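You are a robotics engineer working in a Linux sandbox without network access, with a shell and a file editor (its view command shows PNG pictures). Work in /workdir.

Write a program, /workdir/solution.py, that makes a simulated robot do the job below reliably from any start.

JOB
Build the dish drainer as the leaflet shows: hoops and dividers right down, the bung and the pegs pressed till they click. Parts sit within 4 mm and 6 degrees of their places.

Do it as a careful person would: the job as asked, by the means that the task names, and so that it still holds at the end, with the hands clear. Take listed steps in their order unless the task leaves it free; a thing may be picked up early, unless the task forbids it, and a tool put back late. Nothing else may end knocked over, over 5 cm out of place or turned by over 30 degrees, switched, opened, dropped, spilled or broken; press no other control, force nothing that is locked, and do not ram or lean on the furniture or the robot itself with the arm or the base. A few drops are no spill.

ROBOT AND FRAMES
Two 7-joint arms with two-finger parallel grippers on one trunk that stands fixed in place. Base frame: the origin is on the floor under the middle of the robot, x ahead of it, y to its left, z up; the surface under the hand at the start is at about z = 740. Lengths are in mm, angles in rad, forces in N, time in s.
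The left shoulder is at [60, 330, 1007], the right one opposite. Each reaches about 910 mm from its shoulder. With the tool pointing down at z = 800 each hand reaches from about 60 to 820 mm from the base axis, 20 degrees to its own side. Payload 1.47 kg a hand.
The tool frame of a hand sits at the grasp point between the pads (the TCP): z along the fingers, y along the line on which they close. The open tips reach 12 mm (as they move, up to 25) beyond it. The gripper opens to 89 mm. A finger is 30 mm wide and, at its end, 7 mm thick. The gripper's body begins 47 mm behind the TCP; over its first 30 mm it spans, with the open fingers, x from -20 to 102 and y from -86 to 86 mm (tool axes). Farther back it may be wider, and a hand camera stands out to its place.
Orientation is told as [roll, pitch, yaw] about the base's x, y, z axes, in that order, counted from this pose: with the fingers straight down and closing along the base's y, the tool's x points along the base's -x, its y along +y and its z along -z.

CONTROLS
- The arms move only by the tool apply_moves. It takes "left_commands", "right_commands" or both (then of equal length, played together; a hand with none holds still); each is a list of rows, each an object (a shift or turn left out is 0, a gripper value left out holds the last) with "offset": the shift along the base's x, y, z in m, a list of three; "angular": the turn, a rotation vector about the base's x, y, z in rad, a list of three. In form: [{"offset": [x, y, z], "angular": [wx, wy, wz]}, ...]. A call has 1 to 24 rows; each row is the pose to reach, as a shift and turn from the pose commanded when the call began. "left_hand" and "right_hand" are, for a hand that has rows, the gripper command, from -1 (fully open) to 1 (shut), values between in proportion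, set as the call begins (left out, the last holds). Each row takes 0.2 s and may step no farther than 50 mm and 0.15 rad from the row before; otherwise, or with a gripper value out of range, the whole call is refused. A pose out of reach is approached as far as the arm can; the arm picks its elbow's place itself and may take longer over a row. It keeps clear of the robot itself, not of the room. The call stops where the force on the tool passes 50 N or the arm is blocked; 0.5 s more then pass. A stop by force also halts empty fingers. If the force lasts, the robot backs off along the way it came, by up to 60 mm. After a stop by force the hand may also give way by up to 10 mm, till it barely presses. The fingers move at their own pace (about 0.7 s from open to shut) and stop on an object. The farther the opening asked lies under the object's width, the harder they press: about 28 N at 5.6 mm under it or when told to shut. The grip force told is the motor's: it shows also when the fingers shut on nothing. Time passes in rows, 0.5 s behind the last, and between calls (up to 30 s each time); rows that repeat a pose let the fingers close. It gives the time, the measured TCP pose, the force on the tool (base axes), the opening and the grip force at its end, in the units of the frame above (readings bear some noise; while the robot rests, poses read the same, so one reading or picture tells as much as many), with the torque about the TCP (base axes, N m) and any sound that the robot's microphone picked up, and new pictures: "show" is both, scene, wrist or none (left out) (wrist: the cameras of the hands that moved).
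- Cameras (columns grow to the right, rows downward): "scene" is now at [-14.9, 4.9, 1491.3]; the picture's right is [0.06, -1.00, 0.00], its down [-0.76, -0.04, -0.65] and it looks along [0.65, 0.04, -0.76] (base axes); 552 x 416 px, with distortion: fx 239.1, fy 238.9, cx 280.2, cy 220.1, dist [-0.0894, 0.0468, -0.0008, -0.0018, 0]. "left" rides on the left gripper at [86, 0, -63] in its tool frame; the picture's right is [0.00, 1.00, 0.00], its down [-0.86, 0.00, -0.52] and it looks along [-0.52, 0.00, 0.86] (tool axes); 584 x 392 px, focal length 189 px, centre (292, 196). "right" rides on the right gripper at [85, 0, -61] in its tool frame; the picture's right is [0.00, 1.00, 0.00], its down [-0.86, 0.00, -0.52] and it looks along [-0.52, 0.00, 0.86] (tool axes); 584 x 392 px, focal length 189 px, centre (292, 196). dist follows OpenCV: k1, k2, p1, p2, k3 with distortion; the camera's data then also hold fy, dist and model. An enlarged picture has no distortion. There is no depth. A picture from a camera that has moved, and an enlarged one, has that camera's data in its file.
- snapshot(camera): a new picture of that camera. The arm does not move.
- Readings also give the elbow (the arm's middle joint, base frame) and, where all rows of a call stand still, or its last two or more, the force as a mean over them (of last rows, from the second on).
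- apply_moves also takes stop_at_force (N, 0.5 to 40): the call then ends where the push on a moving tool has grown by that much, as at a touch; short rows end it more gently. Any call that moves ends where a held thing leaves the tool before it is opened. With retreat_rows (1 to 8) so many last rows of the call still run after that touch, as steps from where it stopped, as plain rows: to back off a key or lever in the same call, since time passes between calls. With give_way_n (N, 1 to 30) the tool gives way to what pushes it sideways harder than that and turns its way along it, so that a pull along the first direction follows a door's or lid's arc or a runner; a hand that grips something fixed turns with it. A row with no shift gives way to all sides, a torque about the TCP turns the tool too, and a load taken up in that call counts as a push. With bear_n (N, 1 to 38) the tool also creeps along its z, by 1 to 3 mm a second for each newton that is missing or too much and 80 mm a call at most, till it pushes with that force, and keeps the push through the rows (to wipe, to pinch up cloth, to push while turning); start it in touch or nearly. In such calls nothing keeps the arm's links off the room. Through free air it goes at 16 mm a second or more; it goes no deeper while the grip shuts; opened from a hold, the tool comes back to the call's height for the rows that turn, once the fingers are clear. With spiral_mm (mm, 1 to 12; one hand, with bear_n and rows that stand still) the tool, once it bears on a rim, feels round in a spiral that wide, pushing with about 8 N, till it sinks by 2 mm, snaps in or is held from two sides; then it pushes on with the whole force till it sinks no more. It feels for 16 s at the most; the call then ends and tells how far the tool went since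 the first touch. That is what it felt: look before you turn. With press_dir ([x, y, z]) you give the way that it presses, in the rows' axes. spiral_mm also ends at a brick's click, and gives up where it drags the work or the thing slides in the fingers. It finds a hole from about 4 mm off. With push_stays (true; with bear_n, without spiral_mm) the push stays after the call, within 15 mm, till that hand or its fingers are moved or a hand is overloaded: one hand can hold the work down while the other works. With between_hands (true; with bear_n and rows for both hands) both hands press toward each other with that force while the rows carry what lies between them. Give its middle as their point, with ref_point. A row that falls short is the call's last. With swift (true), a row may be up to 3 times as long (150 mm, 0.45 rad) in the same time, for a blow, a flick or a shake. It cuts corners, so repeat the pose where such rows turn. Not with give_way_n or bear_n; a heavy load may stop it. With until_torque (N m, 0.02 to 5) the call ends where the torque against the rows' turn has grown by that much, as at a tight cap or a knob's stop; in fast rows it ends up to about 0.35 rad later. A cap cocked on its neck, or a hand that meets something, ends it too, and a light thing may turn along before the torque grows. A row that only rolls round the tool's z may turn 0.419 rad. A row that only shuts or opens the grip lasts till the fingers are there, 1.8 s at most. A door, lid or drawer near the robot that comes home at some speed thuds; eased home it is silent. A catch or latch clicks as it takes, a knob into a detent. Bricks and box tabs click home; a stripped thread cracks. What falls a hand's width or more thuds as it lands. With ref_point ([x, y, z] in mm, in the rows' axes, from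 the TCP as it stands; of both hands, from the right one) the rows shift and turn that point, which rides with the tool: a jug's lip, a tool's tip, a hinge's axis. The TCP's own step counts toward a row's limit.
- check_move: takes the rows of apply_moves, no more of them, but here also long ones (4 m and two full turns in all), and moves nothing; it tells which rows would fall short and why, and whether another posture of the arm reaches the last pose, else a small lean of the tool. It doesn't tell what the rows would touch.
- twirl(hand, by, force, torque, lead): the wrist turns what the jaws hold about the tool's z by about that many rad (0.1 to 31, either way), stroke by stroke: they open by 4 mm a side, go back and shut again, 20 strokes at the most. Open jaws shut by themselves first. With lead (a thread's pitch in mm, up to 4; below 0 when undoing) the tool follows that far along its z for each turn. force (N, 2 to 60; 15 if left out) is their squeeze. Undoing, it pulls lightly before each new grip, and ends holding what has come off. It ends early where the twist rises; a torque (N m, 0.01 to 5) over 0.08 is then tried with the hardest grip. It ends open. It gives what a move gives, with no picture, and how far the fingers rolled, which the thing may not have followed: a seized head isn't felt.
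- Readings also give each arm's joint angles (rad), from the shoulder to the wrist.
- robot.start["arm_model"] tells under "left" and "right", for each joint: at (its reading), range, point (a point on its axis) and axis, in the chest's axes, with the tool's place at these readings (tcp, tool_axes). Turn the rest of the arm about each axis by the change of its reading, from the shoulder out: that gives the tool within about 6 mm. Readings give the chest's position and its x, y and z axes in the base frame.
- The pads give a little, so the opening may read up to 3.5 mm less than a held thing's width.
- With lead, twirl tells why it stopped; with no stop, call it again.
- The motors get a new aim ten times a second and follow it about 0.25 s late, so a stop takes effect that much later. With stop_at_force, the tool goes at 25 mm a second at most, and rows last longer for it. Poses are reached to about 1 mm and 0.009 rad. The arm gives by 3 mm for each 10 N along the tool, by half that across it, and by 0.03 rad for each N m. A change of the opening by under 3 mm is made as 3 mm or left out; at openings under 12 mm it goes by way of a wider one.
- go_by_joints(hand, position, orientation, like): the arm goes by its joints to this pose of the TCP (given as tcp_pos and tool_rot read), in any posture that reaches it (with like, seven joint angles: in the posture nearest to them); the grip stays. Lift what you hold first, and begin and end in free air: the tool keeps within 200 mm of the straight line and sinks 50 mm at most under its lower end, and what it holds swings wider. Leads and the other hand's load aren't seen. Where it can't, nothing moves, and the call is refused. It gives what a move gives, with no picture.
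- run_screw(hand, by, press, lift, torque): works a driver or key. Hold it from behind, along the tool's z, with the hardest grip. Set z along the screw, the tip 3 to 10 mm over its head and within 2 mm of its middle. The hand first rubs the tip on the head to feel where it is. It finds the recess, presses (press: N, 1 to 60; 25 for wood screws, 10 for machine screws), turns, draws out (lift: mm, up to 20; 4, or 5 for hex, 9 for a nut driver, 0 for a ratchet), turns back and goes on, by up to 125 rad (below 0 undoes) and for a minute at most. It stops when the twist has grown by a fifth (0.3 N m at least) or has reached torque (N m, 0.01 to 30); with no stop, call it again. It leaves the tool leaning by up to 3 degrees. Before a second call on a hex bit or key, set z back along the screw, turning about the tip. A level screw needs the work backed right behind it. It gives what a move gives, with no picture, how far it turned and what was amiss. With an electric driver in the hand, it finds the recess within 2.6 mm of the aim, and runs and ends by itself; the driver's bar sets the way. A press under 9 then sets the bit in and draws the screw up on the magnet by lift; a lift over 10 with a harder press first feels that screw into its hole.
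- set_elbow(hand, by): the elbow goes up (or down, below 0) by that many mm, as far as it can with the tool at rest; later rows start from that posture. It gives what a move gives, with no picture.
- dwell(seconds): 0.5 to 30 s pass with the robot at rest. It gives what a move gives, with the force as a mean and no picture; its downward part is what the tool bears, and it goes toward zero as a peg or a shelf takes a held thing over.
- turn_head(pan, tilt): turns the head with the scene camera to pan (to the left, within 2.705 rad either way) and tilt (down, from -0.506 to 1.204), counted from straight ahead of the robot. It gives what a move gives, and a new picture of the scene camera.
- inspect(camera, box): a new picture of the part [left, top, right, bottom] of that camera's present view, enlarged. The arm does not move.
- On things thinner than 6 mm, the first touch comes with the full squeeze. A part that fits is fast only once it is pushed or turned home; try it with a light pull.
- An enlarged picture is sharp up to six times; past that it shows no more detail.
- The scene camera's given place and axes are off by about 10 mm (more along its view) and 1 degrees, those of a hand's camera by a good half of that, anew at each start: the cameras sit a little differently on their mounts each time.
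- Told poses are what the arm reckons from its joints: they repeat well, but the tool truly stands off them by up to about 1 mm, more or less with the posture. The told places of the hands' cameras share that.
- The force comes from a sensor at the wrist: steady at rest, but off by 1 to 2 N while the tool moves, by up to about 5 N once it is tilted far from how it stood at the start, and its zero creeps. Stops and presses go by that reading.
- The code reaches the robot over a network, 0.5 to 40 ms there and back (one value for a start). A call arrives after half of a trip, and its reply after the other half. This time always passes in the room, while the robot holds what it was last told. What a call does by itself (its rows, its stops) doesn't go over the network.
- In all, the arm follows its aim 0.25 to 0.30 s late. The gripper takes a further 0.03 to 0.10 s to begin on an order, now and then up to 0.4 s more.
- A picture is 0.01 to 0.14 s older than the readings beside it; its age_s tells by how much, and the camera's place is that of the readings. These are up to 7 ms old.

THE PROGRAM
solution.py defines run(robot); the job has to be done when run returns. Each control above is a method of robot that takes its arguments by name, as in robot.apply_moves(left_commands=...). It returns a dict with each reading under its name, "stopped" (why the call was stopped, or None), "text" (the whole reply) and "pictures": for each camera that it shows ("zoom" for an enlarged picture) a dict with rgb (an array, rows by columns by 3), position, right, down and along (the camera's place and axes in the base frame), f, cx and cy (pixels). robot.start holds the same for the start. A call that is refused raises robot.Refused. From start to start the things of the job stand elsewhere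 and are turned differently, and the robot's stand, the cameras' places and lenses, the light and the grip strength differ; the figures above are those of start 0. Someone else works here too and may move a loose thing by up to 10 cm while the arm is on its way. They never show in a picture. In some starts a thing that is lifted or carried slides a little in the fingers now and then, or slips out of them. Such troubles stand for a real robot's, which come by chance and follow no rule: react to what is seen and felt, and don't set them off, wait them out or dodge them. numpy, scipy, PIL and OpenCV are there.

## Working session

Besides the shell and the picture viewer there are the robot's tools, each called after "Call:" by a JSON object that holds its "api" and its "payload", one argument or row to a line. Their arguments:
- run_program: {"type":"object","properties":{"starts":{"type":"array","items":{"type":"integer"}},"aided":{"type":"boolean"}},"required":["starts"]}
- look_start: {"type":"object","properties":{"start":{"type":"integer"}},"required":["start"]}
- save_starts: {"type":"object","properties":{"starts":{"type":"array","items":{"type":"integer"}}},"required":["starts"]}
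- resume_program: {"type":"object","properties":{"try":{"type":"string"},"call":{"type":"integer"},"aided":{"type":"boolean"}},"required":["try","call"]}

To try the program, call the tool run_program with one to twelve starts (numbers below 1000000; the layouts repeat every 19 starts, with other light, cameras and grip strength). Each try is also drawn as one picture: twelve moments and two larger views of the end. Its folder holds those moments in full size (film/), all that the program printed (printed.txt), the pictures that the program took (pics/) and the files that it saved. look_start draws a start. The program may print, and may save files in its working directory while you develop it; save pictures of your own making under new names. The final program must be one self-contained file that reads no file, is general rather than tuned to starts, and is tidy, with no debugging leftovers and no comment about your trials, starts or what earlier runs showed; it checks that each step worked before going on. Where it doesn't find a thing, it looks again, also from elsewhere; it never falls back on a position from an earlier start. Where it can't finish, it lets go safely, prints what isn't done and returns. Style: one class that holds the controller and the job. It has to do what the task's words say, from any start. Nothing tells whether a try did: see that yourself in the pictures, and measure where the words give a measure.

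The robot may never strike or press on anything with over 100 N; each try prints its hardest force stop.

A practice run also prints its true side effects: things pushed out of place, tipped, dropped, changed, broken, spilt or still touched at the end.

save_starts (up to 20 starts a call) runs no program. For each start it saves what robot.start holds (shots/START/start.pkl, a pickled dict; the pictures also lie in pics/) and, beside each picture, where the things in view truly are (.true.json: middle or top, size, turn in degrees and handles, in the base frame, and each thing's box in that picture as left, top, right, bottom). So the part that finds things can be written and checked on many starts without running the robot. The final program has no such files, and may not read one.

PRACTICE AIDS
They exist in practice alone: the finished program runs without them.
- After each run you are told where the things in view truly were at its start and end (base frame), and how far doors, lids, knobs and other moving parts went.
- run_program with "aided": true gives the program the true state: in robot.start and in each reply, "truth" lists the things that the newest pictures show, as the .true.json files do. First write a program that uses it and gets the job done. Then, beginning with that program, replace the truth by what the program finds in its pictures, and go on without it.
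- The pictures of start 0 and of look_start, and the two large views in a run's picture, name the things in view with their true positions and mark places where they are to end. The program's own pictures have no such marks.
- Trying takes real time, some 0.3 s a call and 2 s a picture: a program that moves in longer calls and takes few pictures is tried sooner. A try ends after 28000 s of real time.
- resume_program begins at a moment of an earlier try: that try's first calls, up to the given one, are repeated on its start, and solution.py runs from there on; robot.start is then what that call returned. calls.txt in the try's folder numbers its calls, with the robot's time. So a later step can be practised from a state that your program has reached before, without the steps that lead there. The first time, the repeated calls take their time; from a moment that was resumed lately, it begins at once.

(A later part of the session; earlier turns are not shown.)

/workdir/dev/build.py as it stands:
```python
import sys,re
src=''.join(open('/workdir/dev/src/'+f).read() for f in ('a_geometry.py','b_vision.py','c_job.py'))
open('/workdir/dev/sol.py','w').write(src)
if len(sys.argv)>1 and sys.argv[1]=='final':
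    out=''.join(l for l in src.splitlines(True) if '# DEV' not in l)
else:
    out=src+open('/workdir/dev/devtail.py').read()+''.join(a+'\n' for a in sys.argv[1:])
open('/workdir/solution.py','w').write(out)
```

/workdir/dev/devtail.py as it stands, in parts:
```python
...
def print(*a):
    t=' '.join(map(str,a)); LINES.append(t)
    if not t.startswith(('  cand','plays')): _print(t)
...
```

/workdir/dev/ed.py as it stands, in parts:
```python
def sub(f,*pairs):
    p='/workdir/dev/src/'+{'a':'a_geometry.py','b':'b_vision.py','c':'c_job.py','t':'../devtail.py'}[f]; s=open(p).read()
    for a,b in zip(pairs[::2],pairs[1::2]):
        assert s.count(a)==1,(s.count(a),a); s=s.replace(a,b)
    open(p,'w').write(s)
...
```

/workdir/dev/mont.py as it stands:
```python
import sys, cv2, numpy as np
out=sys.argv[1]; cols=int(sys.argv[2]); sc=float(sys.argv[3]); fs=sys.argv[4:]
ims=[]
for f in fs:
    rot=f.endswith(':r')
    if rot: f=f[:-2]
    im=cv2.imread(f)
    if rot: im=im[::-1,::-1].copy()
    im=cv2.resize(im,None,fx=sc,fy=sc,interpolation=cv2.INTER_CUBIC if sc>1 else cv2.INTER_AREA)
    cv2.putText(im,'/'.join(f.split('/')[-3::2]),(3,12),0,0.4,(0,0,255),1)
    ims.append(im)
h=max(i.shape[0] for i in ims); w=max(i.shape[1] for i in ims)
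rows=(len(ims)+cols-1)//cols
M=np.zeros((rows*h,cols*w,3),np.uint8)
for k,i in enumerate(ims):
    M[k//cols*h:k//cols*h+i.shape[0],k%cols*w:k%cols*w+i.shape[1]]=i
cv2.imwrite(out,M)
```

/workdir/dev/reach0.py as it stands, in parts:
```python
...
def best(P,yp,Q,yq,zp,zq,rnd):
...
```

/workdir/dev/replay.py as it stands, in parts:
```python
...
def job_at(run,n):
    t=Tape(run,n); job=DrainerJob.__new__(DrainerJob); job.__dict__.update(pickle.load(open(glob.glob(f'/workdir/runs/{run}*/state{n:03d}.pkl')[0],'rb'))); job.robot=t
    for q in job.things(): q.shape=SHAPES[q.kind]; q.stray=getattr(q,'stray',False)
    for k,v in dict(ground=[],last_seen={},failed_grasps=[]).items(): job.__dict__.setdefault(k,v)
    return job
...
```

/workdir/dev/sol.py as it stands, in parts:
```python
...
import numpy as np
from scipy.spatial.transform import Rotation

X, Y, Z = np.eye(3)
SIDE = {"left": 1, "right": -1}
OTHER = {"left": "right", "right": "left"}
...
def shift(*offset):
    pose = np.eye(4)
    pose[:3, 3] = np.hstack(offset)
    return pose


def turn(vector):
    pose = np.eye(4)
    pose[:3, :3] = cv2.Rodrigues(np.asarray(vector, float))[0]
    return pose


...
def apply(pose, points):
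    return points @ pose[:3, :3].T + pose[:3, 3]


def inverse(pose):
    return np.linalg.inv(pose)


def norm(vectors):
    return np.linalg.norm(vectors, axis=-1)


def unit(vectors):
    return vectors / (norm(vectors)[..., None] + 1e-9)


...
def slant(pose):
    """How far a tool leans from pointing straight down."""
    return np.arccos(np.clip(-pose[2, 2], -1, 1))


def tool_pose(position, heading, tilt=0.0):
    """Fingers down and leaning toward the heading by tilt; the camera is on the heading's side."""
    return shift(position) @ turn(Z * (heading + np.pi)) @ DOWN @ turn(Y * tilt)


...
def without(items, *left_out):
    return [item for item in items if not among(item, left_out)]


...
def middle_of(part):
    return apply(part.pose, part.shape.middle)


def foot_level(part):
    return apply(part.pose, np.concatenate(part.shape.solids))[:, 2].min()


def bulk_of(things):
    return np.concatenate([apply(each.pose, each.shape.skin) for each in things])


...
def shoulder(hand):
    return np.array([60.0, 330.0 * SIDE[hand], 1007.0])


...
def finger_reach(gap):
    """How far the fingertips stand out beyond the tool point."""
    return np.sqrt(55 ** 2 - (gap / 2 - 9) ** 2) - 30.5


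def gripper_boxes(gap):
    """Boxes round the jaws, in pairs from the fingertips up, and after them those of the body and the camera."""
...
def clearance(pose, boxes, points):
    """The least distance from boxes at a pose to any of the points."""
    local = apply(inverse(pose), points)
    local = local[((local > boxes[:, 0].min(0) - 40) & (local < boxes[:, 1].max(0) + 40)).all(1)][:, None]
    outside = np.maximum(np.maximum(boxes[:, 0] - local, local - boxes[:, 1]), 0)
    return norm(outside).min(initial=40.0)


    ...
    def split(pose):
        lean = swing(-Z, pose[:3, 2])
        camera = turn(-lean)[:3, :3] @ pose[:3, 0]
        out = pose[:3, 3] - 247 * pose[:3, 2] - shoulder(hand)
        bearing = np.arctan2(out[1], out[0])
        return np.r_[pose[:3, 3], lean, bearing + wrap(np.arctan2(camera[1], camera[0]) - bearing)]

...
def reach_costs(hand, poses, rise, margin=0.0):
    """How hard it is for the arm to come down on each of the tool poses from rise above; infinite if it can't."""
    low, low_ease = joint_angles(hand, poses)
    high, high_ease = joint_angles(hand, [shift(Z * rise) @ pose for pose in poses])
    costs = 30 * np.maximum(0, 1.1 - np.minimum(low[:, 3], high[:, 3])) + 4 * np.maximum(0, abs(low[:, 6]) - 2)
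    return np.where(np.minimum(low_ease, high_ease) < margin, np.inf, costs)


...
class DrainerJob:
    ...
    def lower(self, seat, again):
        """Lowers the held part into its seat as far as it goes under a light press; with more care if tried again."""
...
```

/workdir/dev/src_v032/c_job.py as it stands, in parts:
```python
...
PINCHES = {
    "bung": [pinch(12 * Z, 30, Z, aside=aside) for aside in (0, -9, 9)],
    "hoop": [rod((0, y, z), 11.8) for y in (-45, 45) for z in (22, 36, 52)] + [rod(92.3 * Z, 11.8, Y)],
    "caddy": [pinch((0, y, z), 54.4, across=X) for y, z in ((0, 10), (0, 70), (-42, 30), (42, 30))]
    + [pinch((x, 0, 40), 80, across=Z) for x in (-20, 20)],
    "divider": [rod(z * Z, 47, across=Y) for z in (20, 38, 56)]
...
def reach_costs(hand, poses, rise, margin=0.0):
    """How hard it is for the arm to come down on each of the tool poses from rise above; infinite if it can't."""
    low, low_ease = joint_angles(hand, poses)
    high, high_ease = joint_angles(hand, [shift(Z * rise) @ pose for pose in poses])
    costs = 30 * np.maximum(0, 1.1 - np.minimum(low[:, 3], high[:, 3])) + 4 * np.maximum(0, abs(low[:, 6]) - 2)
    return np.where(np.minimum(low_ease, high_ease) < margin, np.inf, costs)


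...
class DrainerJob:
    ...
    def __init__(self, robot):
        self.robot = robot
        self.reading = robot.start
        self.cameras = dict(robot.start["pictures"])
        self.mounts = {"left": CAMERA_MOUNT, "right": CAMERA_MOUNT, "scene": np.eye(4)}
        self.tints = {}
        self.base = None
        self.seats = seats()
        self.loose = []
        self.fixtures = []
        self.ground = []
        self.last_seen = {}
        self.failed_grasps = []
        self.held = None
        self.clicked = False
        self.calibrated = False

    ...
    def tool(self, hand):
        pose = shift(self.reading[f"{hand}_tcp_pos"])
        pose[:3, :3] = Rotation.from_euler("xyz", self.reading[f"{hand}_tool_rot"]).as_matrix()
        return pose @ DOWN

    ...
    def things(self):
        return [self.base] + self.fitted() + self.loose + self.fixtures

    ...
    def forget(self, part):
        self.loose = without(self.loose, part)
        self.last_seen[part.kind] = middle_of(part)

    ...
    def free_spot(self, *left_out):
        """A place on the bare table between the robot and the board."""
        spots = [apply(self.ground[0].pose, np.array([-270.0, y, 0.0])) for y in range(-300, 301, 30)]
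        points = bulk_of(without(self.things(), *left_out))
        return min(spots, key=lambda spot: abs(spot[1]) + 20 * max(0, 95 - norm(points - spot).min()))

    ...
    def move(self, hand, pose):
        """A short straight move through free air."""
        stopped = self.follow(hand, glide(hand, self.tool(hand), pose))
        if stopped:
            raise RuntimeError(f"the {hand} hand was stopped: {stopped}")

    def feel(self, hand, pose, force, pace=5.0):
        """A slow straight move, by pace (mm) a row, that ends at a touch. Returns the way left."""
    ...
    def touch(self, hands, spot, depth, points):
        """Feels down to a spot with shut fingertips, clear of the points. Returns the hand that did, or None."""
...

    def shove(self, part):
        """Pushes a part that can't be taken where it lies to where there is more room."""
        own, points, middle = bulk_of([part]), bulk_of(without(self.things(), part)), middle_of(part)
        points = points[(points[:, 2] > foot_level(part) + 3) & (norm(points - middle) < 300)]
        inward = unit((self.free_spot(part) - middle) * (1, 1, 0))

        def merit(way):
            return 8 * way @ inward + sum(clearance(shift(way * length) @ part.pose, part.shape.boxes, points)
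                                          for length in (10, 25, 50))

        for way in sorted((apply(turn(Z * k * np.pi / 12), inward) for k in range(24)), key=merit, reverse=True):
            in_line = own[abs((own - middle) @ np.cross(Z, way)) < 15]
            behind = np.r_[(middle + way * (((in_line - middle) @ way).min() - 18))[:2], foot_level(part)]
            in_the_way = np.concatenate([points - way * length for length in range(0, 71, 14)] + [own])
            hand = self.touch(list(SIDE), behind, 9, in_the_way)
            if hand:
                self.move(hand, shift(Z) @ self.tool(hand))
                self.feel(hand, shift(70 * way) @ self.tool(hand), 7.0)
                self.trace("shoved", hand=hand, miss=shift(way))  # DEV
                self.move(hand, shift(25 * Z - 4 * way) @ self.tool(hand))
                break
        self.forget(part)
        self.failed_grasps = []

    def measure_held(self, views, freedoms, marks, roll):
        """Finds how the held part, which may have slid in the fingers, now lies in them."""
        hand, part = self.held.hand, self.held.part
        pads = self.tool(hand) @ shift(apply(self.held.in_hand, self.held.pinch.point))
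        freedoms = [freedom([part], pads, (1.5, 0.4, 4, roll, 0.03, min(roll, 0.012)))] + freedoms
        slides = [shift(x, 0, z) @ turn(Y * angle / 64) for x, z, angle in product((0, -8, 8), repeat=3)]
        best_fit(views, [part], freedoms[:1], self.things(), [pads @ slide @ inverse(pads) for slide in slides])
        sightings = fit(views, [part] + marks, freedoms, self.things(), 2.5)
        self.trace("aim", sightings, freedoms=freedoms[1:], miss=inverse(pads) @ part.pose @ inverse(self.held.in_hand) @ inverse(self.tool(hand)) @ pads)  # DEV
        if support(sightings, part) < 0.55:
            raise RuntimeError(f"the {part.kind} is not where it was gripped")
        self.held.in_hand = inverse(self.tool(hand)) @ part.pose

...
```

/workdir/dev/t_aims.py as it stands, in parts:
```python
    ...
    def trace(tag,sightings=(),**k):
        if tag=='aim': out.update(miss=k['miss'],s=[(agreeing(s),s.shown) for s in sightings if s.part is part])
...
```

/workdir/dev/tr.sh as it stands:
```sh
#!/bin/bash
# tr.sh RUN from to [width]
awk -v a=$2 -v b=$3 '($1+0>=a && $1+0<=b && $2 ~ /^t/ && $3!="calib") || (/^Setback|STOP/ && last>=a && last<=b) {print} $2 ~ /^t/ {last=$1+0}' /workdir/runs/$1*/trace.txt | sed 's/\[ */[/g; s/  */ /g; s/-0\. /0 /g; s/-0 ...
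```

```bash
cd /workdir/dev; bash tr.sh 033_start84 160 345 230 | grep -v -E " (line|press|locate) ?"
```

```text
162 t234 grip p [673.4 304.9 855.8] F [-0.1 -0.2 0.1] gap 11.7 g 27.9 
Setback: the hoop slipped.
187 t271 stray l:hoo 284/286 l:hoo 285/286 l:hoo 287/291 s:hoo 293/293 at [677.6 210.1 782.3] d [-9.7 8.1 10.1] up [14. -99. 0] foot 776.2 TRUE [677. 209. 782.] tilt 90
187 t271 survey base [631.3 -46.5 774.2] 93.2 cad[631 -471 792] hoo[678 210 782] n9
187 t271 plan hoop left tilt 0 cost 32 q4 1.75 q7 1.9 <lambda> pinch [0. 45. 36.] w 11.8 overlap 7.0
192 t294 look l:hoo 225/241 s:hoo 235/235 at [677.4 210.2 782.3] d [-0.2 0.1 0. ] up [14. -99. 0.] foot 776.3 TRUE [677. 209. 782.] tilt 90
195 t298 grip p [630.8 216.8 801.2] F [-0.2 0. 0. ] gap 12.1 g 28.4 
 STOP 197 stopped in row 21 (left hand): the held thing left the tool
Setback: the hoop slipped.
217 t334 stray l:hoo 300/303 l:hoo 307/307 l:hoo 280/281 s:hoo 328/332 at [159.9 -161.3 746.6] d [-38.2 -24. -25.5] up [-7. 100. 0.] foot 740.4 TRUE [160. -160. 746.] tilt 90
217 t334 survey base [631.3 -46.4 774.2] 93.2 cad[631 -471 792] hoo[160 -161 747] n9
217 t334 plan hoop left tilt 0 cost 24 q4 2.02 q7 -0.0 <lambda> pinch [0. -45. 22.] w 11.8 overlap 12.0
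222 t352 look l:hoo 304/308 s:hoo 0/0 at [159.8 -160.6 746.6] d [-0.2 0.7 0. ] up [-7. 100. 0.] foot 740.2 TRUE [160. -160. 746.] tilt 90
Setback: the fingers can't take the hoop this way.
245 t386 stray r:hoo 283/294 r:hoo 286/290 r:hoo 210/210 s:hoo 165/167 at [160.1 -160.6 746.6] d [-80.6 14.6 -25.6] up [-7. 100. 0] foot 740.4 TRUE [160. -160. 746.] tilt 90
245 t386 survey base [631.3 -46.4 774.2] 93.2 cad[631 -471 792] hoo[160 -161 747] n9
245 t386 plan hoop left tilt 0 cost 26 q4 2.08 q7 -0.0 <lambda> pinch [0. 45. 36.] w 11.8 overlap 12.0
249 t404 look l:hoo 302/308 s:hoo 0/0 at [160.1 -160.7 746.7] d [0 -0.1 0. ] up [-7. 100. 0] foot 740.5 TRUE [160. -160. 746.] tilt 90
Setback: the fingers can't take the hoop this way.
271 t436 stray r:hoo 283/292 r:hoo 289/291 r:hoo 210/211 s:hoo 164/167 at [160.2 -160.5 746.9] d [-81. 14. -25.3] up [-7. 100. 0.] foot 740.5 TRUE [160. -159. 746.] tilt 90
271 t436 survey base [631.3 -46.4 774.2] 93.2 cad[631 -471 792] hoo[160 -160 747] n9
277 t451 shoved miss [0.7 0.7 0. ] [0. 0. 0.] p [162.7 -97.9 1006. ] F [-0.2 -0.1 0.1] gap 0.0 g 23.1 
Setback: no hand could take a hoop as it lay.
297 t481 stray r:hoo 280/294 r:hoo 286/290 r:hoo 207/207 s:hoo 165/167 at [160.3 -160. 746.4] d [-81.1 15.8 -25.8] up [-8. 100. 0.] foot 740.2 TRUE [160. -159. 746.] tilt 90
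297 t481 survey base [631.3 -46.5 774.2] 93.2 cad[631 -471 792] hoo[160 -160 746] n9
297 t481 plan hoop left tilt 0 cost 24 q4 2.03 q7 -0.0 <lambda> pinch [0. 45. 22.] w 11.8 overlap 12.0
302 t499 look l:hoo 302/308 s:hoo 0/0 at [160.1 -160.1 746.6] d [-0.2 -0.1 0.2] up [-8. 100. 0] foot 740.3 TRUE [160. -159. 746.] tilt 90
Setback: the fingers can't take the hoop this way.
324 t531 stray r:hoo 281/293 r:hoo 285/289 r:hoo 206/207 s:hoo 164/167 at [160.2 -160.1 746.4] d [-81.2 15.2 -25.8] up [-7. 100. 0] foot 740.1 TRUE [160. -159. 746.] tilt 90
324 t531 survey base [631.3 -46.5 774.2] 93.2 cad[631 -471 792] hoo[160 -160 746] n9
324 t531 plan hoop left tilt 0 cost 26 q4 2.09 q7 -0.0 <lambda> pinch [0. 45. 36.] w 11.8 overlap 12.0
328 t548 look l:hoo 299/308 s:hoo 0/0 at [160.3 -160.3 746.9] d [0.2 -0.3 0.5] up [-7. 100. 1.] foot 740.4 TRUE [161. -159. 746.] tilt 90
Setback: the fingers can't take the hoop this way.
335 t553 survey base [631.3 -46.5 774.2] 93.2 cad[631 -471 792] n8
335 t553 plan hoop left tilt 0 cost 7 q4 1.54 q7 -0.1
340 t561 look l:hoo 137/151 s:hoo 177/177 at [674.7 347.8 801. ] d [1.1 0.2 -0.1] up [0 0 100.]
343 t565 grip p [674.9 348.3 855.8] F [-0.1 -0.2 0.1] gap 11.7 g 27.7 
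```

```bash
cd /workdir/dev; bash tr.sh 033_start83 315 480 230 | grep -v -E " (line|press|locate) ?"; echo; bash tr.sh 033_start89 545 660 230 | grep -v -E " (line|press|locate) ?"
```

```text
339 t528 stray l:div 137/140 l:div 135/139 l:div 137/140 s:div 64/66 at [647.5 298.5 753.4] d [-6.8 6. -17.9] up [3. 100. 0] foot 751.1 TRUE [647. 297. 754.] tilt 90
339 t528 survey base [672.9 -8.7 773.3] -92.2 div[648 299 753] n6
345 t546 shoved miss [0.1 -1. 0. ] [0. 0. 0.] p [653.4 300.6 780.4] F [-0.2 0.4 0.1] gap 0.0 g 23.0 
Setback: no hand could take a divider as it lay.
365 t576 stray l:div 126/140 l:div 135/139 l:div 135/139 s:div 90/91 at [645.5 247.3 753.9] d [-5. 5.5 -17.3] up [15. 99. -1.] foot 751.3 TRUE [645. 246. 754.] tilt 90
365 t576 survey base [672.9 -8.7 773.3] -92.2 div[646 247 754] n6
371 t600 shoved miss [0. -1. 0.] [0. 0. 0.] p [650.4 292.7 781.2] F [-0.5 0.2 -0.4] gap 0.0 g 23.0 
Setback: no hand could take a divider as it lay.
391 t632 stray l:div 131/140 l:div 136/140 l:div 136/139 s:div 100/102 at [645.9 237.4 753.7] d [-5.7 5.2 -17.5] up [15. 99. 0] foot 751.1 TRUE [645. 237. 754.] tilt 90
391 t632 survey base [673. -8.8 773.3] -92.2 div[646 237 754] n6
397 t654 shoved miss [0.5 0.9 0. ] [0. 0. 0.] p [614.8 180.7 778.9] F [0.3 -0.3 0.2] gap 0.0 g 22.7 
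Setback: no hand could take a divider as it lay.
417 t687 stray l:div 131/140 l:div 136/140 l:div 137/139 s:div 100/102 at [645.8 237.5 753.8] d [-5.4 5.5 -17.4] up [15. 99. 0] foot 751.5 TRUE [645. 237. 754.] tilt 90
417 t687 survey base [672.9 -8.7 773.3] -92.2 div[646 238 754] n6
423 t708 shoved miss [0.5 0.9 0. ] [0. 0. 0.] p [614.9 180.8 778.9] F [0.2 -0.6 -0.1] gap 0.0 g 22.7 
Setback: no hand could take a divider as it lay.
443 t740 stray l:div 129/140 l:div 135/140 l:div 135/139 s:div 99/102 at [645.7 237.5 754. ] d [-5.1 5.4 -17.3] up [15. 99. -1.] foot 751.5 TRUE [645. 237. 754.] tilt 90
443 t740 survey base [672.9 -8.7 773.3] -92.2 div[646 237 754] n6
449 t761 shoved miss [0.5 0.9 0. ] [0. 0. 0.] p [615.8 180.7 779.2] F [-0.3 -0.2 0.3] gap 0.0 g 22.9 
Setback: no hand could take a divider as it lay.
469 t792 stray l:div 130/140 l:div 136/140 l:div 136/139 s:div 99/102 at [645.6 237.6 753.8] d [-5.4 5. -17.5] up [15. 99. 0] foot 751.3 TRUE [645. 237. 754.] tilt 90
469 t792 survey base [673. -8.7 773.3] -92.2 div[646 238 754] n6
475 t815 shoved miss [0.5 0.9 0. ] [0. 0. 0.] p [614.3 180.9 779.1] F [0.3 -0.7 0. ] gap 0.0 g 20.2 
Setback: no hand could take a divider as it lay.

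569 t832 stray l:peg 54/54 l:peg 120/122 l:peg 117/118 s:peg 121/123 at [557.3 21.2 782.8] d [0.7 -12. 10.4] up [39. 92. -3.] foot 774.1 TRUE [557. 21. 783.] tilt 92
569 t832 survey base [594.7 65.6 774.4] -105.8 peg[557 21 783] n1
Setback: no hand could take a peg as it lay.
585 t887 stray l:peg 55/55 l:peg 120/122 l:peg 116/118 s:peg 120/122 at [557.3 21.3 782.8] d [0.6 -12.2 10.5] up [40. 92. -3.] foot 774.2 TRUE [557. 21. 783.] tilt 92
585 t887 survey base [594.7 65.6 774.4] -105.8 peg[557 21 783] n1
Setback: no hand could take a peg as it lay.
601 t940 stray l:peg 56/56 l:peg 120/122 l:peg 116/118 s:peg 121/123 at [557.2 21.4 782.7] d [0.4 -12. 10.4] up [40. 92. -3.] foot 774.0 TRUE [557. 21. 783.] tilt 92
601 t940 survey base [594.6 65.6 774.4] -105.8 peg[557 21 783] n1
Setback: no hand could take a peg as it lay.
617 t995 stray l:peg 54/54 l:peg 121/122 l:peg 117/118 s:peg 119/123 at [557.5 21.3 782.5] d [0.7 -12.4 10.1] up [40. 92. -3.] foot 773.8 TRUE [557. 21. 783.] tilt 92
617 t995 survey base [594.6 65.6 774.4] -105.8 peg[557 21 783] n1
Setback: no hand could take a peg as it lay.
633 t1050 stray l:peg 55/55 l:peg 119/122 l:peg 116/118 s:peg 120/122 at [557.4 21.2 782.8] d [0.9 -12. 10.4] up [40. 92. -3.] foot 774.1 TRUE [557. 21. 783.] tilt 92
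633 t1050 survey base [594.6 65.6 774.4] -105.8 peg[557 21 783] n1
Setback: no hand could take a peg as it lay.
649 t1103 stray l:peg 55/55 l:peg 120/122 l:peg 117/118 s:peg 121/123 at [557.3 21.2 783.1] d [0.6 -11.6 10.7] up [40. 92. -3.] foot 774.4 TRUE [557. 21. 783.] tilt 92
649 t1103 survey base [594.6 65.6 774.4] -105.8 peg[557 21 783] n1
Setback: no hand could take a peg as it lay.
652 t1103 survey base [594.6 65.6 774.4] -105.8 n0
```

```bash
cd /workdir/dev; python3 mont.py /tmp/v/m.jpg 1 0.62 ../runs/033_start84/v217_stray.jpg ../runs/033_start83/v339_stray.jpg ../runs/033_start83/v391_stray.jpg ../runs/033_start89/v569_stray.jpg; bash tr.sh 033_start92 60 660 200 | grep -v -E " (line|press|locate) ?" | cut -c1-175 | head -60
```

```text
64 t105 stray r:bun 55/58 r:bun 49/53 r:bun 60/62 s:bun 48/66 at [546.2 -18.1 787.3] d [-64. 60.8 15.2] up [-53. 72. -45.] foot 774.3 TRUE [546. -18. 787.] tilt 117
64 t105 survey base [574.7 44.6 774.1] 177.6 cad[718 -200 792] bun[546 -18 787] n13
64 t105 plan bung left tilt 0 cost 114 q4 1.61 q7 -0.3 <lambda> pinch [0. 0. 12.] w 30 overlap 12.0
69 t124 look l:bun 52/52 s:bun 47/59 at [545.8 -19.1 787. ] d [-0.4 -1. -0.3] up [-53. 72. -45.] foot 774.0 TRUE [546. -18. 787.] tilt 117
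72 t128 grip p [553.3 -28.5 800. ] F [0.2 -0.3 0. ] gap 28.3 g 28.0 
81 t144 aim r:bun 23/23 s:bun 26/30 [1.6 -0.3 -0.5] miss [-2.2 -0.1 -0.8] [17.5 0.8 -0.2]
84 t150 grip p [354.1 -155.1 911.1] F [3.2 -3. 0.8] gap 0.0 g 20.4 
Setback: the right hand can't take the bung over.
89 t166 laid p [354.1 -124.2 767.2] F [0.4 0. 0.5] gap 28.3 g 27.8 
110 t197 stray r:bun 49/51 r:bun 60/60 r:bun 63/66 s:bun 51/68 at [343.5 -122.5 753.9] d [-90. -32.1 -18.2] up [-87. -20. -45.] foot 740.9 TRUE [343. -123. 753.] tilt 117
110 t197 survey base [574.7 44.6 774.1] 177.7 cad[718 -200 792] bun[344 -123 754] n13
110 t197 plan bung left tilt 0 cost 113 q4 1.96 q7 1.2 <lambda> pinch [0. 0. 12.] w 30 overlap 12.0
114 t212 look l:bun 50/52 s:bun 63/72 at [343. -123.2 753.8] d [-0.5 -0.6 -0.1] up [-87. -20. -45.] foot 740.8 TRUE [343. -123. 753.] tilt 117
117 t216 grip p [354.1 -119.8 767.2] F [0.3 -0.5 -0.1] gap 28.3 g 27.5 
125 t230 aim r:bun 27/27 s:bun 25/26 [1.1 -0.4 -0.2] miss [-2.7 0.1 0.7] [13.1 -0.7 -0.1]
128 t236 grip p [353.9 -151.5 916.1] F [2.1 -2.6 4.1] gap 0.0 g 22.2 
Setback: the right hand can't take the bung over.
133 t251 laid p [349.1 -115.5 767.6] F [0.3 -0.4 0.4] gap 28.3 g 28.2 
154 t283 stray r:bun 52/55 r:bun 66/66 r:bun 59/63 s:bun 53/65 at [341.7 -123.7 753.3] d [-90.8 -32.4 -18.7] up [-55. -71. -45.] foot 740.3 TRUE [342. -124. 753.] tilt 117
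154 t283 survey base [574.7 44.6 774.1] 177.7 cad[718 -200 792] bun[342 -124 753] n13
154 t283 plan bung left tilt 20 cost 124 q4 1.83 q7 -1.5 <lambda> pinch [0. 0. 12.] w 30 overlap 2.0
158 t312 look l:bun 45/62 s:bun 43/55 at [340.9 -124.5 753.2] d [-0.8 -0.8 -0.1] up [-54. -71. -45.] foot 740.2 TRUE [342. -124. 753.] tilt 117
162 t317 grip p [353.7 -112.8 773.1] F [-0.5 0.5 0.4] gap 28.3 g 28.4 
170 t332 aim r:bun 13/13 s:bun 27/28 [1.1 -0.7 -0.1] miss [1.2 0.7 0.3] [1. 0.5 0.1]
173 t336 grip p [348.8 -155. 890.8] F [2. 0.4 0.2] gap 15.6 g 27.9 
182 t351 aim r:bun 18/19 r:bas 39/39 s:bun 0/0 s:bas 16/16 [-0.1 -0.2 0 ][0. 0. -0.1] [-0.3 -0.4 0.1] miss [-5.4 0.4 5.9] [-0.3 1. -0.1]
184 t354 down h 4.2 p [455.8 120.9 819.2] F [0.2 -0.3 0.3] gap 16.1 g 27.3 
184 t354 down h 4.2 p [455.8 120.9 819.2] F [0.2 -0.3 0.3] gap 16.1 g 27.3 
199 t364 check r:bun 31/51 r:bas 0/0 s:bun 26/29 s:bas 0/0 miss [1.9 0.7 5.4] [-3. 2.4 0 ]
217 t382 check r:bun 43/51 r:bas 0/0 s:bun 56/56 s:bas 65/65 miss [0.8 0.5 6.3] [-2.7 7.7 0 ]
234 t397 check r:bun 45/51 r:bas 0/0 s:bun 57/57 s:bas 65/65 miss [0.6 0.2 6.1] [-2.6 8.3 0 ]
Setback: the bung doesn't sit in its place.
239 t402 survey base [574.8 44.6 774. ] 177.6 cad[718 -200 792] bun[453 121 785] n13
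239 t402 plan bung left tilt 9 cost 22 q4 2.48 q7 0.5
244 t408 look l:bun 47/51 s:bun 30/30 at [452.4 120.3 785.1] d [-0.2 -0.3 0.1] up [-17. 4. 98.] foot 768.9 TRUE [453. 121. 785.] tilt 14
247 t412 grip p [448.4 121.2 810.1] F [-0.1 -2. 0.8] gap 15.6 g 27.7 
252 t416 aim l:bun 20/20 l:bas 37/47 s:bun 15/15 s:bas 234/234 [0.1 0 0. ][0. 0 0] [0. 0.1 -0.1] miss [-0.1 -0.1 -0.3] [-0.4 0.1 0.3]
256 t420 down h 9.0 p [455.8 118.8 813. ] F [-1.6 -0.2 0.8] gap 15.6 g 27.7 
258 t424 down h 6.8 p [455.1 119.3 810.8] F [2.7 -2.4 0.8] gap 15.6 g 27.9 
271 t433 check l:bun 38/51 l:bas 0/0 s:bun 47/47 s:bas 208/208 miss [0 -0.2 0.7] [-1.3 2.1 0 ]
271 t433 plan hoop left tilt 8 cost 27 q4 1.69 q7 0.1
275 t439 look l:hoo 145/153 s:hoo 143/144 at [680.1 259.2 800.9] d [0.4 -0.2 -0.1] up [0 0 100.]
278 t442 grip p [678. 259.5 855.7] F [0.7 -0.8 0. ] gap 11.5 g 27.8 
283 t450 aim l:hoo 90/116 l:bas 290/290 s:hoo 189/191 s:bas 285/285 [-0.4 0.9 -0.2][0 0. 0.1] [1. 0.1 0.2] miss [0.5 -0.4 0.2] [-0.7 -0.5 0.1]
287 t456 down h -0.1 p [691. -0.6 861.8] F [-0.2 -0.7 2.5] gap 11.5 g 28.7 
289 t460 down h 0.4 p [690.2 0.1 862.3] F [0.5 -0.3 2.9] gap 11.5 g 28.6 
293 t462 check l:hoo 141/155 l:bas 203/203 s:hoo 207/207 s:bas 263/265 miss [-0.4 -0.2 -0.1] [-0.2 0 0 ]
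293 t462 plan hoop left tilt 0 cost 26 q4 1.50 q7 0.0
297 t470 look l:hoo 139/151 s:hoo 145/145 at [679.3 302.1 801. ] d [-0.3 -0.1 0 ] up [0. 0. 100.]
300 t473 grip p [679.7 302.1 855.7] F [0.4 -0.6 0. ] gap 11.5 g 28.6 
Setback: the hoop slipped.
325 t512 stray l:hoo 191/191 l:hoo 198/199 l:hoo 195/195 s:hoo 171/207 at [808. 115.2 780.9] d [23.5 -13.2 8.9] up [-57. 0 -82.] foot 739.4 TRUE [807. 117. 781.] tilt 146
325 t512 survey base [574.7 44.8 774. ] 177.6 cad[718 -200 792] hoo[808 115 781] n11
Setback: no hand could take a hoop as it lay.
367 t604 survey base [574.7 44.7 774. ] 177.6 cad[718 -200 792] n10
367 t604 plan hoop left tilt 0 cost 26 q4 1.50 q7 -0.0
374 t614 look l:hoo 136/151 s:hoo 143/143 at [680.4 345.2 800.9] d [0.6 -0.2 -0.1] up [0 0 100.]
377 t618 grip p [680.6 345.7 856.9] F [0.4 -0.4 -0.1] gap 12.0 g 27.7 
383 t628 aim l:hoo 110/126 l:bas 217/217 s:hoo 41/41 s:bas 257/261 [-0.1 0.8 0.1][0 0 0.] [0.9 0. 0. ] miss [-0.2 -0.5 0.4] [-0.4 -0.1 0.4]
385 t632 down h -0.6 p [657.1 -2.3 862.9] F [0.3 -0.5 3.3] gap 11.5 g 28.0 
```

View /tmp/v/m.jpg

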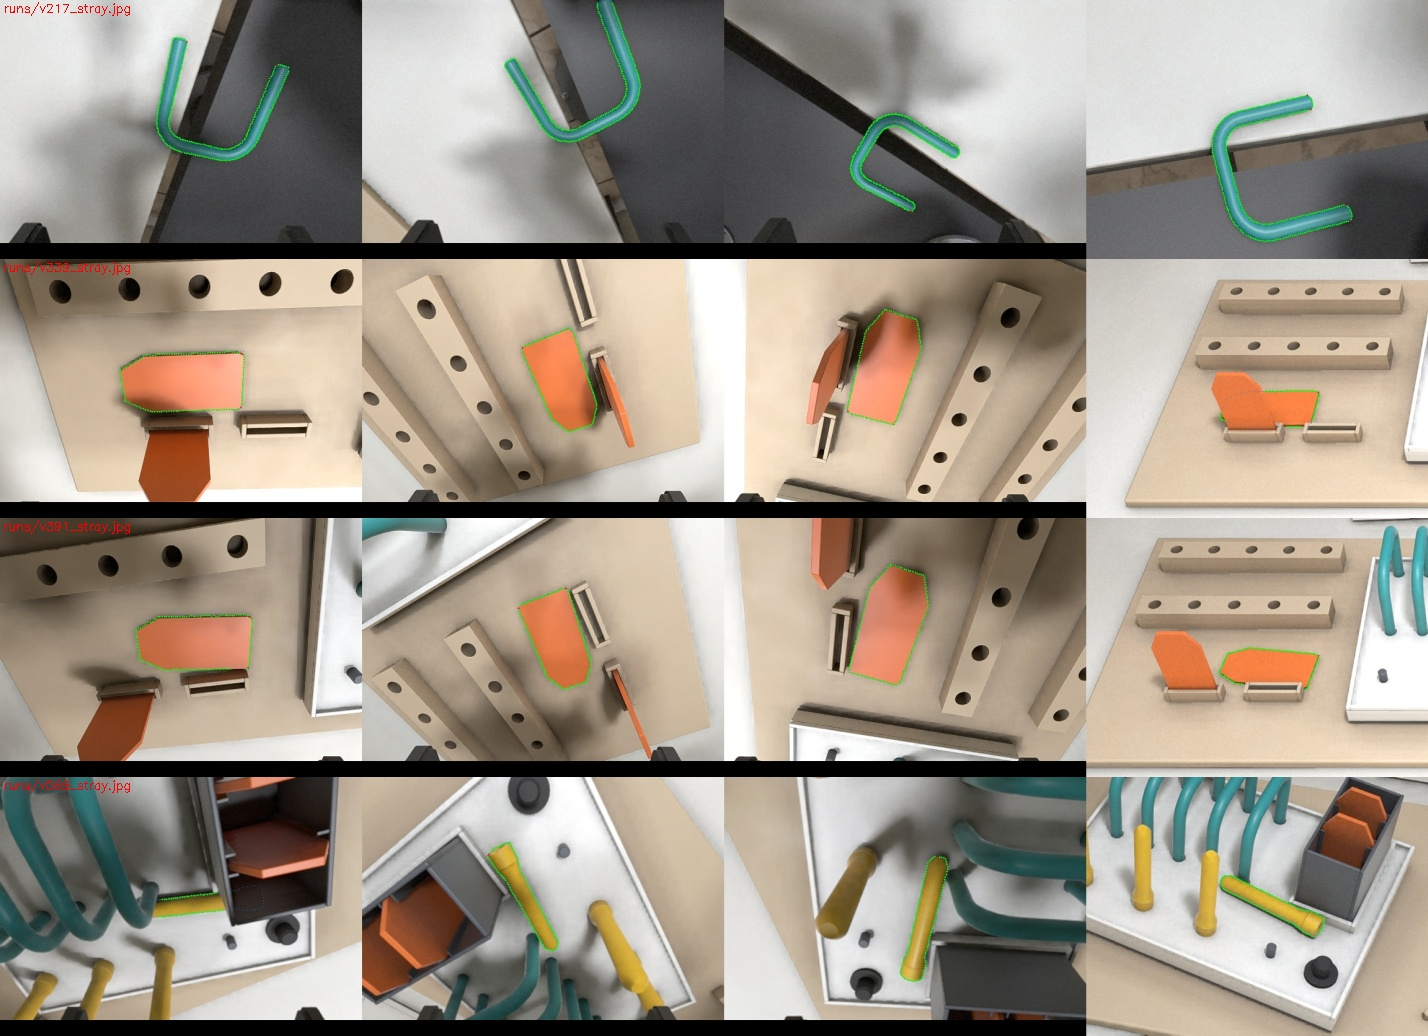

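```bash
cd /workdir/dev; cat t_calls.py | head -20; python3 t_calls.py 033_start84 217 228 | cut -c1-330; cat resume.py
```

```text
import sys,pickle,glob,numpy as np
log=pickle.load(open(glob.glob(f'/workdir/runs/{sys.argv[1]}*/tape.pkl')[0],'rb'))
for n in range(int(sys.argv[2]),int(sys.argv[3])+1):
    name,k,r=log[n]
    if name=='inspect': print(n,name,k); continue
    h=k.get('hand') or ('left' if 'left_commands' in k else 'right')
    rows=k.get(h+'_commands',[])
    print(n,name,h,len(rows),np.round(1000*np.array(rows[-1]['offset'])) if rows else '',{a:b for a,b in k.items() if a not in(h+'_commands','hand','like','position','orientation')},r[h+'_tcp_pos'],r[h+'_tool_rot'],'F',r[h+'_wrist_force'],'gap',r[h+'_finger_gap'],(r['stopped'] or '')[:60],r.get('heard') or '')
217 inspect {'camera': 'scene', 'box': [267, 306, 378, 390]}
218 apply_moves left 1 [0. 0. 0.] {'left_hand': 0.4426966292134832} [220.5, 384.7, 1109.7] [0.002, 0.004, -3.14] F [-0.3, 0.0, 0.4] gap 24.9  
219 apply_moves left 19 [-104. -576. -120.] {} [121.8, -158.8, 996.7] [0.0, -0.005, 1.721] F [-0.6, 0.0, -0.2] gap 24.9  
220 apply_moves left 9 [  -5.  -32. -192.] {} [122.3, -158.9, 997.0] [0.0, -0.006, 1.723] F [-0.3, 0.1, 0.2] gap 24.9  
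221 inspect {'camera': 'left', 'box': [200, 85, 335, 176]}
222 inspect {'camera': 'scene', 'box': [287, 332, 379, 401]}
223 apply_moves left 7 [  -5.  -32. -205.] {} [122.3, -158.9, 997.0] [0.0, -0.006, 1.723] F [-0.2, 0.1, 0.0] gap 24.9  
224 apply_moves left 24 [  -6.  -32. -238.] {'stop_at_force': 5.0} [122.3, -158.9, 997.0] [0.0, -0.006, 1.723] F [-0.3, 0.0, 0.0] gap 24.9  
225 apply_moves left 4 [ 0. -0. 45.] {} [122.6, -158.8, 1042.6] [0.0, -0.004, 1.723] F [-0.3, -0.2, -0.1] gap 24.9  
226 go_by_joints left 0  {} [220.0, 385.4, 1109.3] [0.002, -0.002, -3.14] F [-0.6, -0.1, 0.0] gap 24.9  
227 inspect {'camera': 'scene', 'box': [23, 150, 218, 297]}
228 inspect {'camera': 'scene', 'box': [140, 150, 336, 297]}
# resume.py RUN STATE 'code using job' [extra file]: builds a dev solution that resumes from a saved state
import sys,glob,pickle,subprocess,base64,zlib
b=open(glob.glob(f'/workdir/runs/{sys.argv[1]}*/state{int(sys.argv[2]):03d}.pkl')[0],'rb').read()
subprocess.run(['python3','/workdir/dev/build.py'])
with open('/workdir/solution.py','a') as f:
    for x in sys.argv[4:]: f.write(open(x).read()+'\n')
    f.write(f'''import base64,zlib
def _go(job):
    job.ground=[thing(k,job.ground[0].pose) for k in("board","table","walls")]
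    def until(kind,n=8):
        have=len(job.fitted(kind))
        for _ in range(n):
            try:
                if _:
                    if job.held:
                        job.held.tries+=1
                        if job.held.tries>2 or not job.held.seat: job.lay_down()
                    job.survey()
                job.mount(kind)
                if len(job.fitted(kind))>have: print('DONE',kind); return
            except RuntimeError as e: print('Setback:',e)
    {sys.argv[3]}
RESUME=(zlib.decompress(base64.b64decode({base64.b64encode(zlib.compress(b))!r})),_go)
''')
```

```bash
cd /workdir/dev; cat > /workdir/solution.py <<'E'
import numpy as np
def run(robot):
    p=np.array(robot.start['left_tcp_pos']); first=True
    for x in (100,160,220,280,340):
        out=[]
        for y in range(-400,501,100):
            t=np.array([x,y,775.]); a=np.array([x,y,1000.])
            r=robot.check_move(left_commands=[{"offset":((q-p)/1000).tolist()} for q in (np.array([376,y,1000.]),a,t)])
            if first or (x,y) in((160,-200),(160,200)): print(x,y,{k:v for k,v in r.items() if k in('text',)}); first=False
            out.append('.' if 'short' in r['text'] and 'no row' not in r['text'].lower() else 'o')
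        print(x,' '.join(out))
E
```

```text
(no output)
```

Call:
{"api": "run_program", "payload": {
  "starts": [84],
  "aided": true
}}

```text
start 84: the program ran to its end; ended at 0 s after 50 calls; force stops 0; side effects: none; picture: runs/034_start84/film.png
truly, at the start (base frame, mm): drainer base middle [631.0, -46.0, 769.0], turned 93.0 degrees; plate hoop middle [671.0, 176.0, 802.0], turned -91.0 degrees; plate hoop middle [672.0, 219.0, 802.0], turned -91.0 degrees; plate hoop middle [673.0, 262.0, 802.0], turned -91.0 degrees; plate hoop middle [673.0, 305.0, 802.0], turned -91.0 degrees; plate hoop middle [674.0, 348.0, 802.0], turned -91.0 degrees; flatware caddy middle [635.0, -474.0, 788.0], turned 36.0 degrees; caddy divider middle [517.0, 204.0, 800.0], turned -91.0 degrees; caddy divider middle [518.0, 284.0, 800.0], turned -91.0 degrees; glass peg middle [494.0, -226.0, 803.0], turned -91.0 degrees; glass peg middle [493.0, -284.0, 803.0], turned -91.0 degrees; glass peg middle [492.0, -342.0, 803.0], turned -91.0 degrees; glass peg middle [491.0, -400.0, 803.0], turned -91.0 degrees; drain bung middle [614.0, -337.0, 767.0], turned 70.0 degrees; beige kit board middle [598.0, -28.0, 758.0], turned -91.0 degrees
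truly, at the end (base frame, mm): drainer base middle [631.0, -46.0, 769.0], turned 93.0 degrees; plate hoop middle [671.0, 176.0, 802.0], turned -91.0 degrees; plate hoop middle [672.0, 219.0, 802.0], turned -91.0 degrees; plate hoop middle [673.0, 262.0, 802.0], turned -91.0 degrees; plate hoop middle [673.0, 305.0, 802.0], turned -91.0 degrees; plate hoop middle [674.0, 348.0, 802.0], turned -91.0 degrees; flatware caddy middle [635.0, -474.0, 788.0], turned 36.0 degrees; caddy divider middle [517.0, 204.0, 800.0], turned -91.0 degrees; caddy divider middle [518.0, 284.0, 800.0], turned -91.0 degrees; glass peg middle [494.0, -226.0, 803.0], turned -91.0 degrees; glass peg middle [493.0, -284.0, 803.0], turned -91.0 degrees; glass peg middle [492.0, -342.0, 803.0], turned -91.0 degrees; glass peg middle [491.0, -400.0, 803.0], turned -91.0 degrees; drain bung middle [614.0, -337.0, 767.0], turned 70.0 degrees; beige kit board middle [598.0, -28.0, 758.0], turned -91.0 degrees
100 -400 {'text': 'left hand would fall short: row 1, 2, 3 (row 1: the arm is stretched; short by 147.0 mm and 0.0 rad; no clear posture reaches the last pose from here)'}
100 . . . o o o . . . .
160 -200 {'text': 'left hand would fall short: row 2, 3 (row 2: the arm would meet the other arm; short by 42.0 mm and 0.0 rad; no clear posture reaches the last pose from here; it does with the tool turned by [-0.262, 0.0, 0.0] rad about the base axes)'}
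160 200 {'text': 'left hand would fall short: row 3 (row 3: joint 2, 4 at its end (1 is at the shoulder); short by 23.0 mm and 0.0 rad; another posture of the arm reaches the last pose)'}
160 . . . o o o . . . .
220 . . o o o o o . o o
280 . . o o o o o o o o
340 . . o o o o o o o o
```

```bash
cd /workdir/dev; python3 - <<'E'
from ed import sub, between
sub('a','''from scipy.spatial.transform import Rotation
''','''from scipy.spatial import cKDTree
from scipy.spatial.transform import Rotation
''')
sub('c','''    return np.where(np.minimum(low_ease, high_ease) < margin, np.inf, costs)
''','''    by_other_arm = norm(np.array(poses)[:, :2, 3] - shoulder(OTHER[hand])[:2]) < 290
    return np.where((np.minimum(low_ease, high_ease) < margin) | by_other_arm, np.inf, costs)
''')
sub('c','''        self.failed_grasps = []
        self.held = None
''','''        self.failed_grasps = []
        self.shoves = []
        self.held = None
''')
s=open('src/c_job.py').read()
a=s.index('    def shove(self, part):'); b=s.index('    def measure_held(')
s=s[:a]+'''    def strokes(self, part, points):
        """Level shifts for a part, first those that meet the fewest points and end farthest from them."""
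        own, middle, obstacles = bulk_of([part])[:, :2], middle_of(part), cKDTree(points[:, :2])
        inward = unit((self.free_spot(part) - middle) * (1, 1, 0))

        def merit(stroke):
            gaps = np.minimum(obstacles.query(own + np.linspace(0, stroke[:2], 9)[1:, None])[0], 40)
            in_vain = sum(norm(place - middle) < 10 and way @ unit(stroke) > 0.85 for place, way in self.shoves)
            return gaps[-1].mean() + gaps[-1].min() + stroke @ inward / 20 - 200 * (gaps < 3).mean() - 20 * in_vain

        def ends_on_table(stroke):
            x, y, _ = apply(inverse(self.ground[0].pose), middle + stroke)
            return x > -330 and abs(y) < 530 or stroke @ inward > 0.7 * norm(stroke)

        options = [length * apply(turn(Z * k * np.pi / 12), inward) for k in range(24) for length in (20, 50, 110)]
        return sorted(filter(ends_on_table, options), key=merit, reverse=True)

    def shove(self, part):
        """Slides a part that can't be taken where it lies to where there is more room, from behind or by its top."""
        own, points, middle = bulk_of([part]), bulk_of(without(self.things(), part)), middle_of(part)
        points = points[points[:, 2] > foot_level(part) + 3]
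        top = min((apply(part.pose, hold.point) + 7 * Z for hold in PINCHES[part.kind]), key=lambda p: norm(p - middle))
        for stroke in self.strokes(part, points)[:30]:
            way = unit(stroke)
            in_line = own[abs((own - middle) @ np.cross(Z, way)) < 15]
            behind = np.r_[(middle + way * (((in_line - middle) @ way).min() - 18))[:2], foot_level(part)]
            in_the_way = np.concatenate([points - way * length for length in np.arange(norm(stroke), -1, -10)])
            hand, rise = self.touch(list(SIDE), behind, 9, np.r_[in_the_way, own]), 1.0
            if not hand and own[:, 2].max() < top[2] + 10:
                hand, rise = self.touch(list(SIDE), top, 16, in_the_way), -2.0
            if hand:
                self.trace("touched", hand=hand, miss=shift(stroke))  # DEV
                self.move(hand, shift(Z * rise) @ self.tool(hand))
                self.feel(hand, shift(stroke + way * 10 * (rise > 0)) @ self.tool(hand), 9.0)
                self.trace("shoved", hand=hand, miss=shift(Z * rise))  # DEV
                self.move(hand, shift(25 * Z - 4 * way * (rise > 0)) @ self.tool(hand))
                self.shoves.append((middle, way))
                break
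        self.forget(part)
        self.failed_grasps = []

'''+s[b:]
open('src/c_job.py','w').write(s)
E
sed -i 's/last_seen={},failed_grasps=\[\])/last_seen={},failed_grasps=[],shoves=[])/' replay.py
sed -i 's/^def _go(job):/def _go(job):\n    job.shoves=[]/' resume.py
python3 build.py; cat > t_shove.py <<'E'
exec(open('/workdir/dev/replay.py').read().split("if __name__")[0])
j=job_at(sys.argv[1],int(sys.argv[2])); t=j.robot; t.verbose=1
part=[p for p in j.loose if p.stray][0]
j.fingers=j.approach=j.move=lambda *a:None
j.feel=lambda h,p,*a:print('feel',h,p[:3,3],np.degrees(slant(p)).round())
pts=bulk_of(without(j.things(),part)); pts=pts[pts[:,2]>foot_level(part)+3]
print(middle_of(part),[s[:2].round().tolist() for s in j.strokes(part,pts)[:10]])
t0=time.time(); j.shove(part); print(time.time()-t0)
E
python3 t_shove.py 033_start83 339;python3 t_shove.py 033_start83 391; python3 t_shove.py 033_start89 569; python3 t_shove.py 033_start92 325
```

```text
[647.5 298.5 753.4] [[-109.0, -13.0], [-13.0, 109.0], [-109.0, 16.0], [16.0, 109.0], [-101.0, 43.0], [12.0, -16.0], [16.0, 12.0], [16.0, -12.0], [12.0, 16.0], [6.0, -50.0]]
feel left [661.7 231.  769. ] 15.0
339 t528 touched miss [-12.9 109.2   0. ] [0. 0. 0.] p [ 219.6  384.6 1110.1] F [0.  0.1 0. ] gap 88.8 g 0.1 
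feel left [ 205.5  503.8 1110.1] 0.0
339 t528 shoved miss [0. 0. 1.] [0. 0. 0.] p [ 219.6  384.6 1110.1] F [0.  0.1 0. ] gap 88.8 g 0.1 
10.48531723022461
[645.9 237.4 753.7] [[-110.0, -1.0], [-106.0, 28.0], [10.0, -17.0], [14.0, 14.0], [14.0, -14.0], [17.0, 10.0], [-106.0, -29.0], [17.0, -10.0], [5.0, -19.0], [10.0, 17.0]]
feel left [647.1 245.3 772.5] 0.0
391 t632 touched miss [ 10.1 -17.2   0. ] [0. 0. 0.] p [ 219.9  385.4 1110.2] F [-0.2  0.   0. ] gap 88.8 g 0.0 
feel left [ 230.   368.2 1110.2] 0.0
391 t632 shoved miss [-0. -0. -2.] [0. 0. 0.] p [ 219.9  385.4 1110.2] F [-0.2  0.   0. ] gap 88.8 g 0.0 
16.022839784622192
[557.3  21.2 782.8] [[-11.0, 17.0], [-15.0, 14.0], [-2.0, 50.0], [-6.0, 19.0], [-18.0, 9.0], [-19.0, 5.0], [-1.0, 20.0], [25.0, 107.0], [-20.0, -1.0], [-19.0, -6.0]]
437.93362498283386
[808.  115.2 780.9] [[-50.0, 2.0], [-59.0, -93.0], [-48.0, 15.0], [-74.0, 81.0], [-50.0, 98.0], [-93.0, 59.0], [-49.0, -11.0], [-44.0, -23.0], [-42.0, 27.0], [-37.0, -34.0]]
13.594401121139526
```

```bash
cd /workdir/dev; cat > /tmp/t4.py <<'E'
exec(open('/workdir/dev/replay.py').read().split("if __name__")[0])
j=job_at('033_start89',569)
part=[p for p in j.loose if p.stray][0]; inv=inverse(j.base.pose)
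print(apply(inv@part.pose,np.array([[0,0,0],[0,0,103.]])))
pts=bulk_of(without(j.things(),part)); pts=pts[(pts[:,2]>foot_level(part)+3)&(norm(pts-middle_of(part))<250)]
for z in (5,20,38,50,62,88):
    top=apply(part.pose,z*Z)+7*Z; best=[]
    for tilt in np.radians([0,15,30,37,44,50,-15,-30,-44]):
        for h in np.arange(24)*np.pi/12:
            p=tool_pose(top+4*Z,h,tilt)@shift(-Z*finger_reach(0))
            best.append((round(clearance(p,gripper_boxes(0),pts),1),round(np.degrees(tilt)),round(np.degrees(h)),[np.isfinite(reach_costs(hd,[p],20))[0] for hd in SIDE]))
    print(z,apply(inv,top),[(float(b[0]),b[1],b[2],int(b[3][0]),int(b[3][1])) for b in sorted(best,key=lambda b:-b[0])[:5]])
E
python3 /tmp/t4.py
```

```text
[[103.9 -30.4   9.8]
 [  1.8 -17.2   7.1]]
5 [ 99.  -29.8  16.7] [(9.8, 50, 345, 0, 1), (9.3, 50, 330, 0, 1), (8.9, 44, 345, 1, 1), (8.9, -44, 165, 1, 1), (8.6, 50, 30, 1, 0)]
20 [ 84.1 -27.8  16.3] [(8.3, 50, 345, 0, 1), (7.5, 44, 345, 0, 1), (7.5, 50, 30, 1, 0), (7.5, -44, 165, 0, 1), (7.4, 50, 0, 1, 1)]
38 [ 66.3 -25.5  15.8] [(6.5, 44, 15, 1, 0), (6.5, 50, 15, 1, 0), (5.3, 50, 0, 1, 1), (5.1, 44, 0, 1, 1), (5.1, -44, 180, 1, 1)]
50 [ 54.4 -24.   15.5] [(6.9, 50, 15, 1, 0), (5.5, 44, 15, 1, 0), (2.9, 37, 15, 1, 0), (2.0, -44, 195, 1, 0), (0.5, 0, 270, 1, 1)]
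62 [ 42.5 -22.4  15.2] [(0.0, 0, 0, 1, 1), (0.0, 0, 15, 1, 1), (0.0, 0, 30, 1, 1), (0.0, 0, 45, 1, 1), (0.0, 0, 60, 1, 1)]
88 [ 16.7 -19.1  14.5] [(0.0, 0, 0, 1, 1), (0.0, 0, 15, 1, 1), (0.0, 0, 30, 1, 1), (0.0, 0, 45, 1, 1), (0.0, 0, 60, 1, 1)]
```

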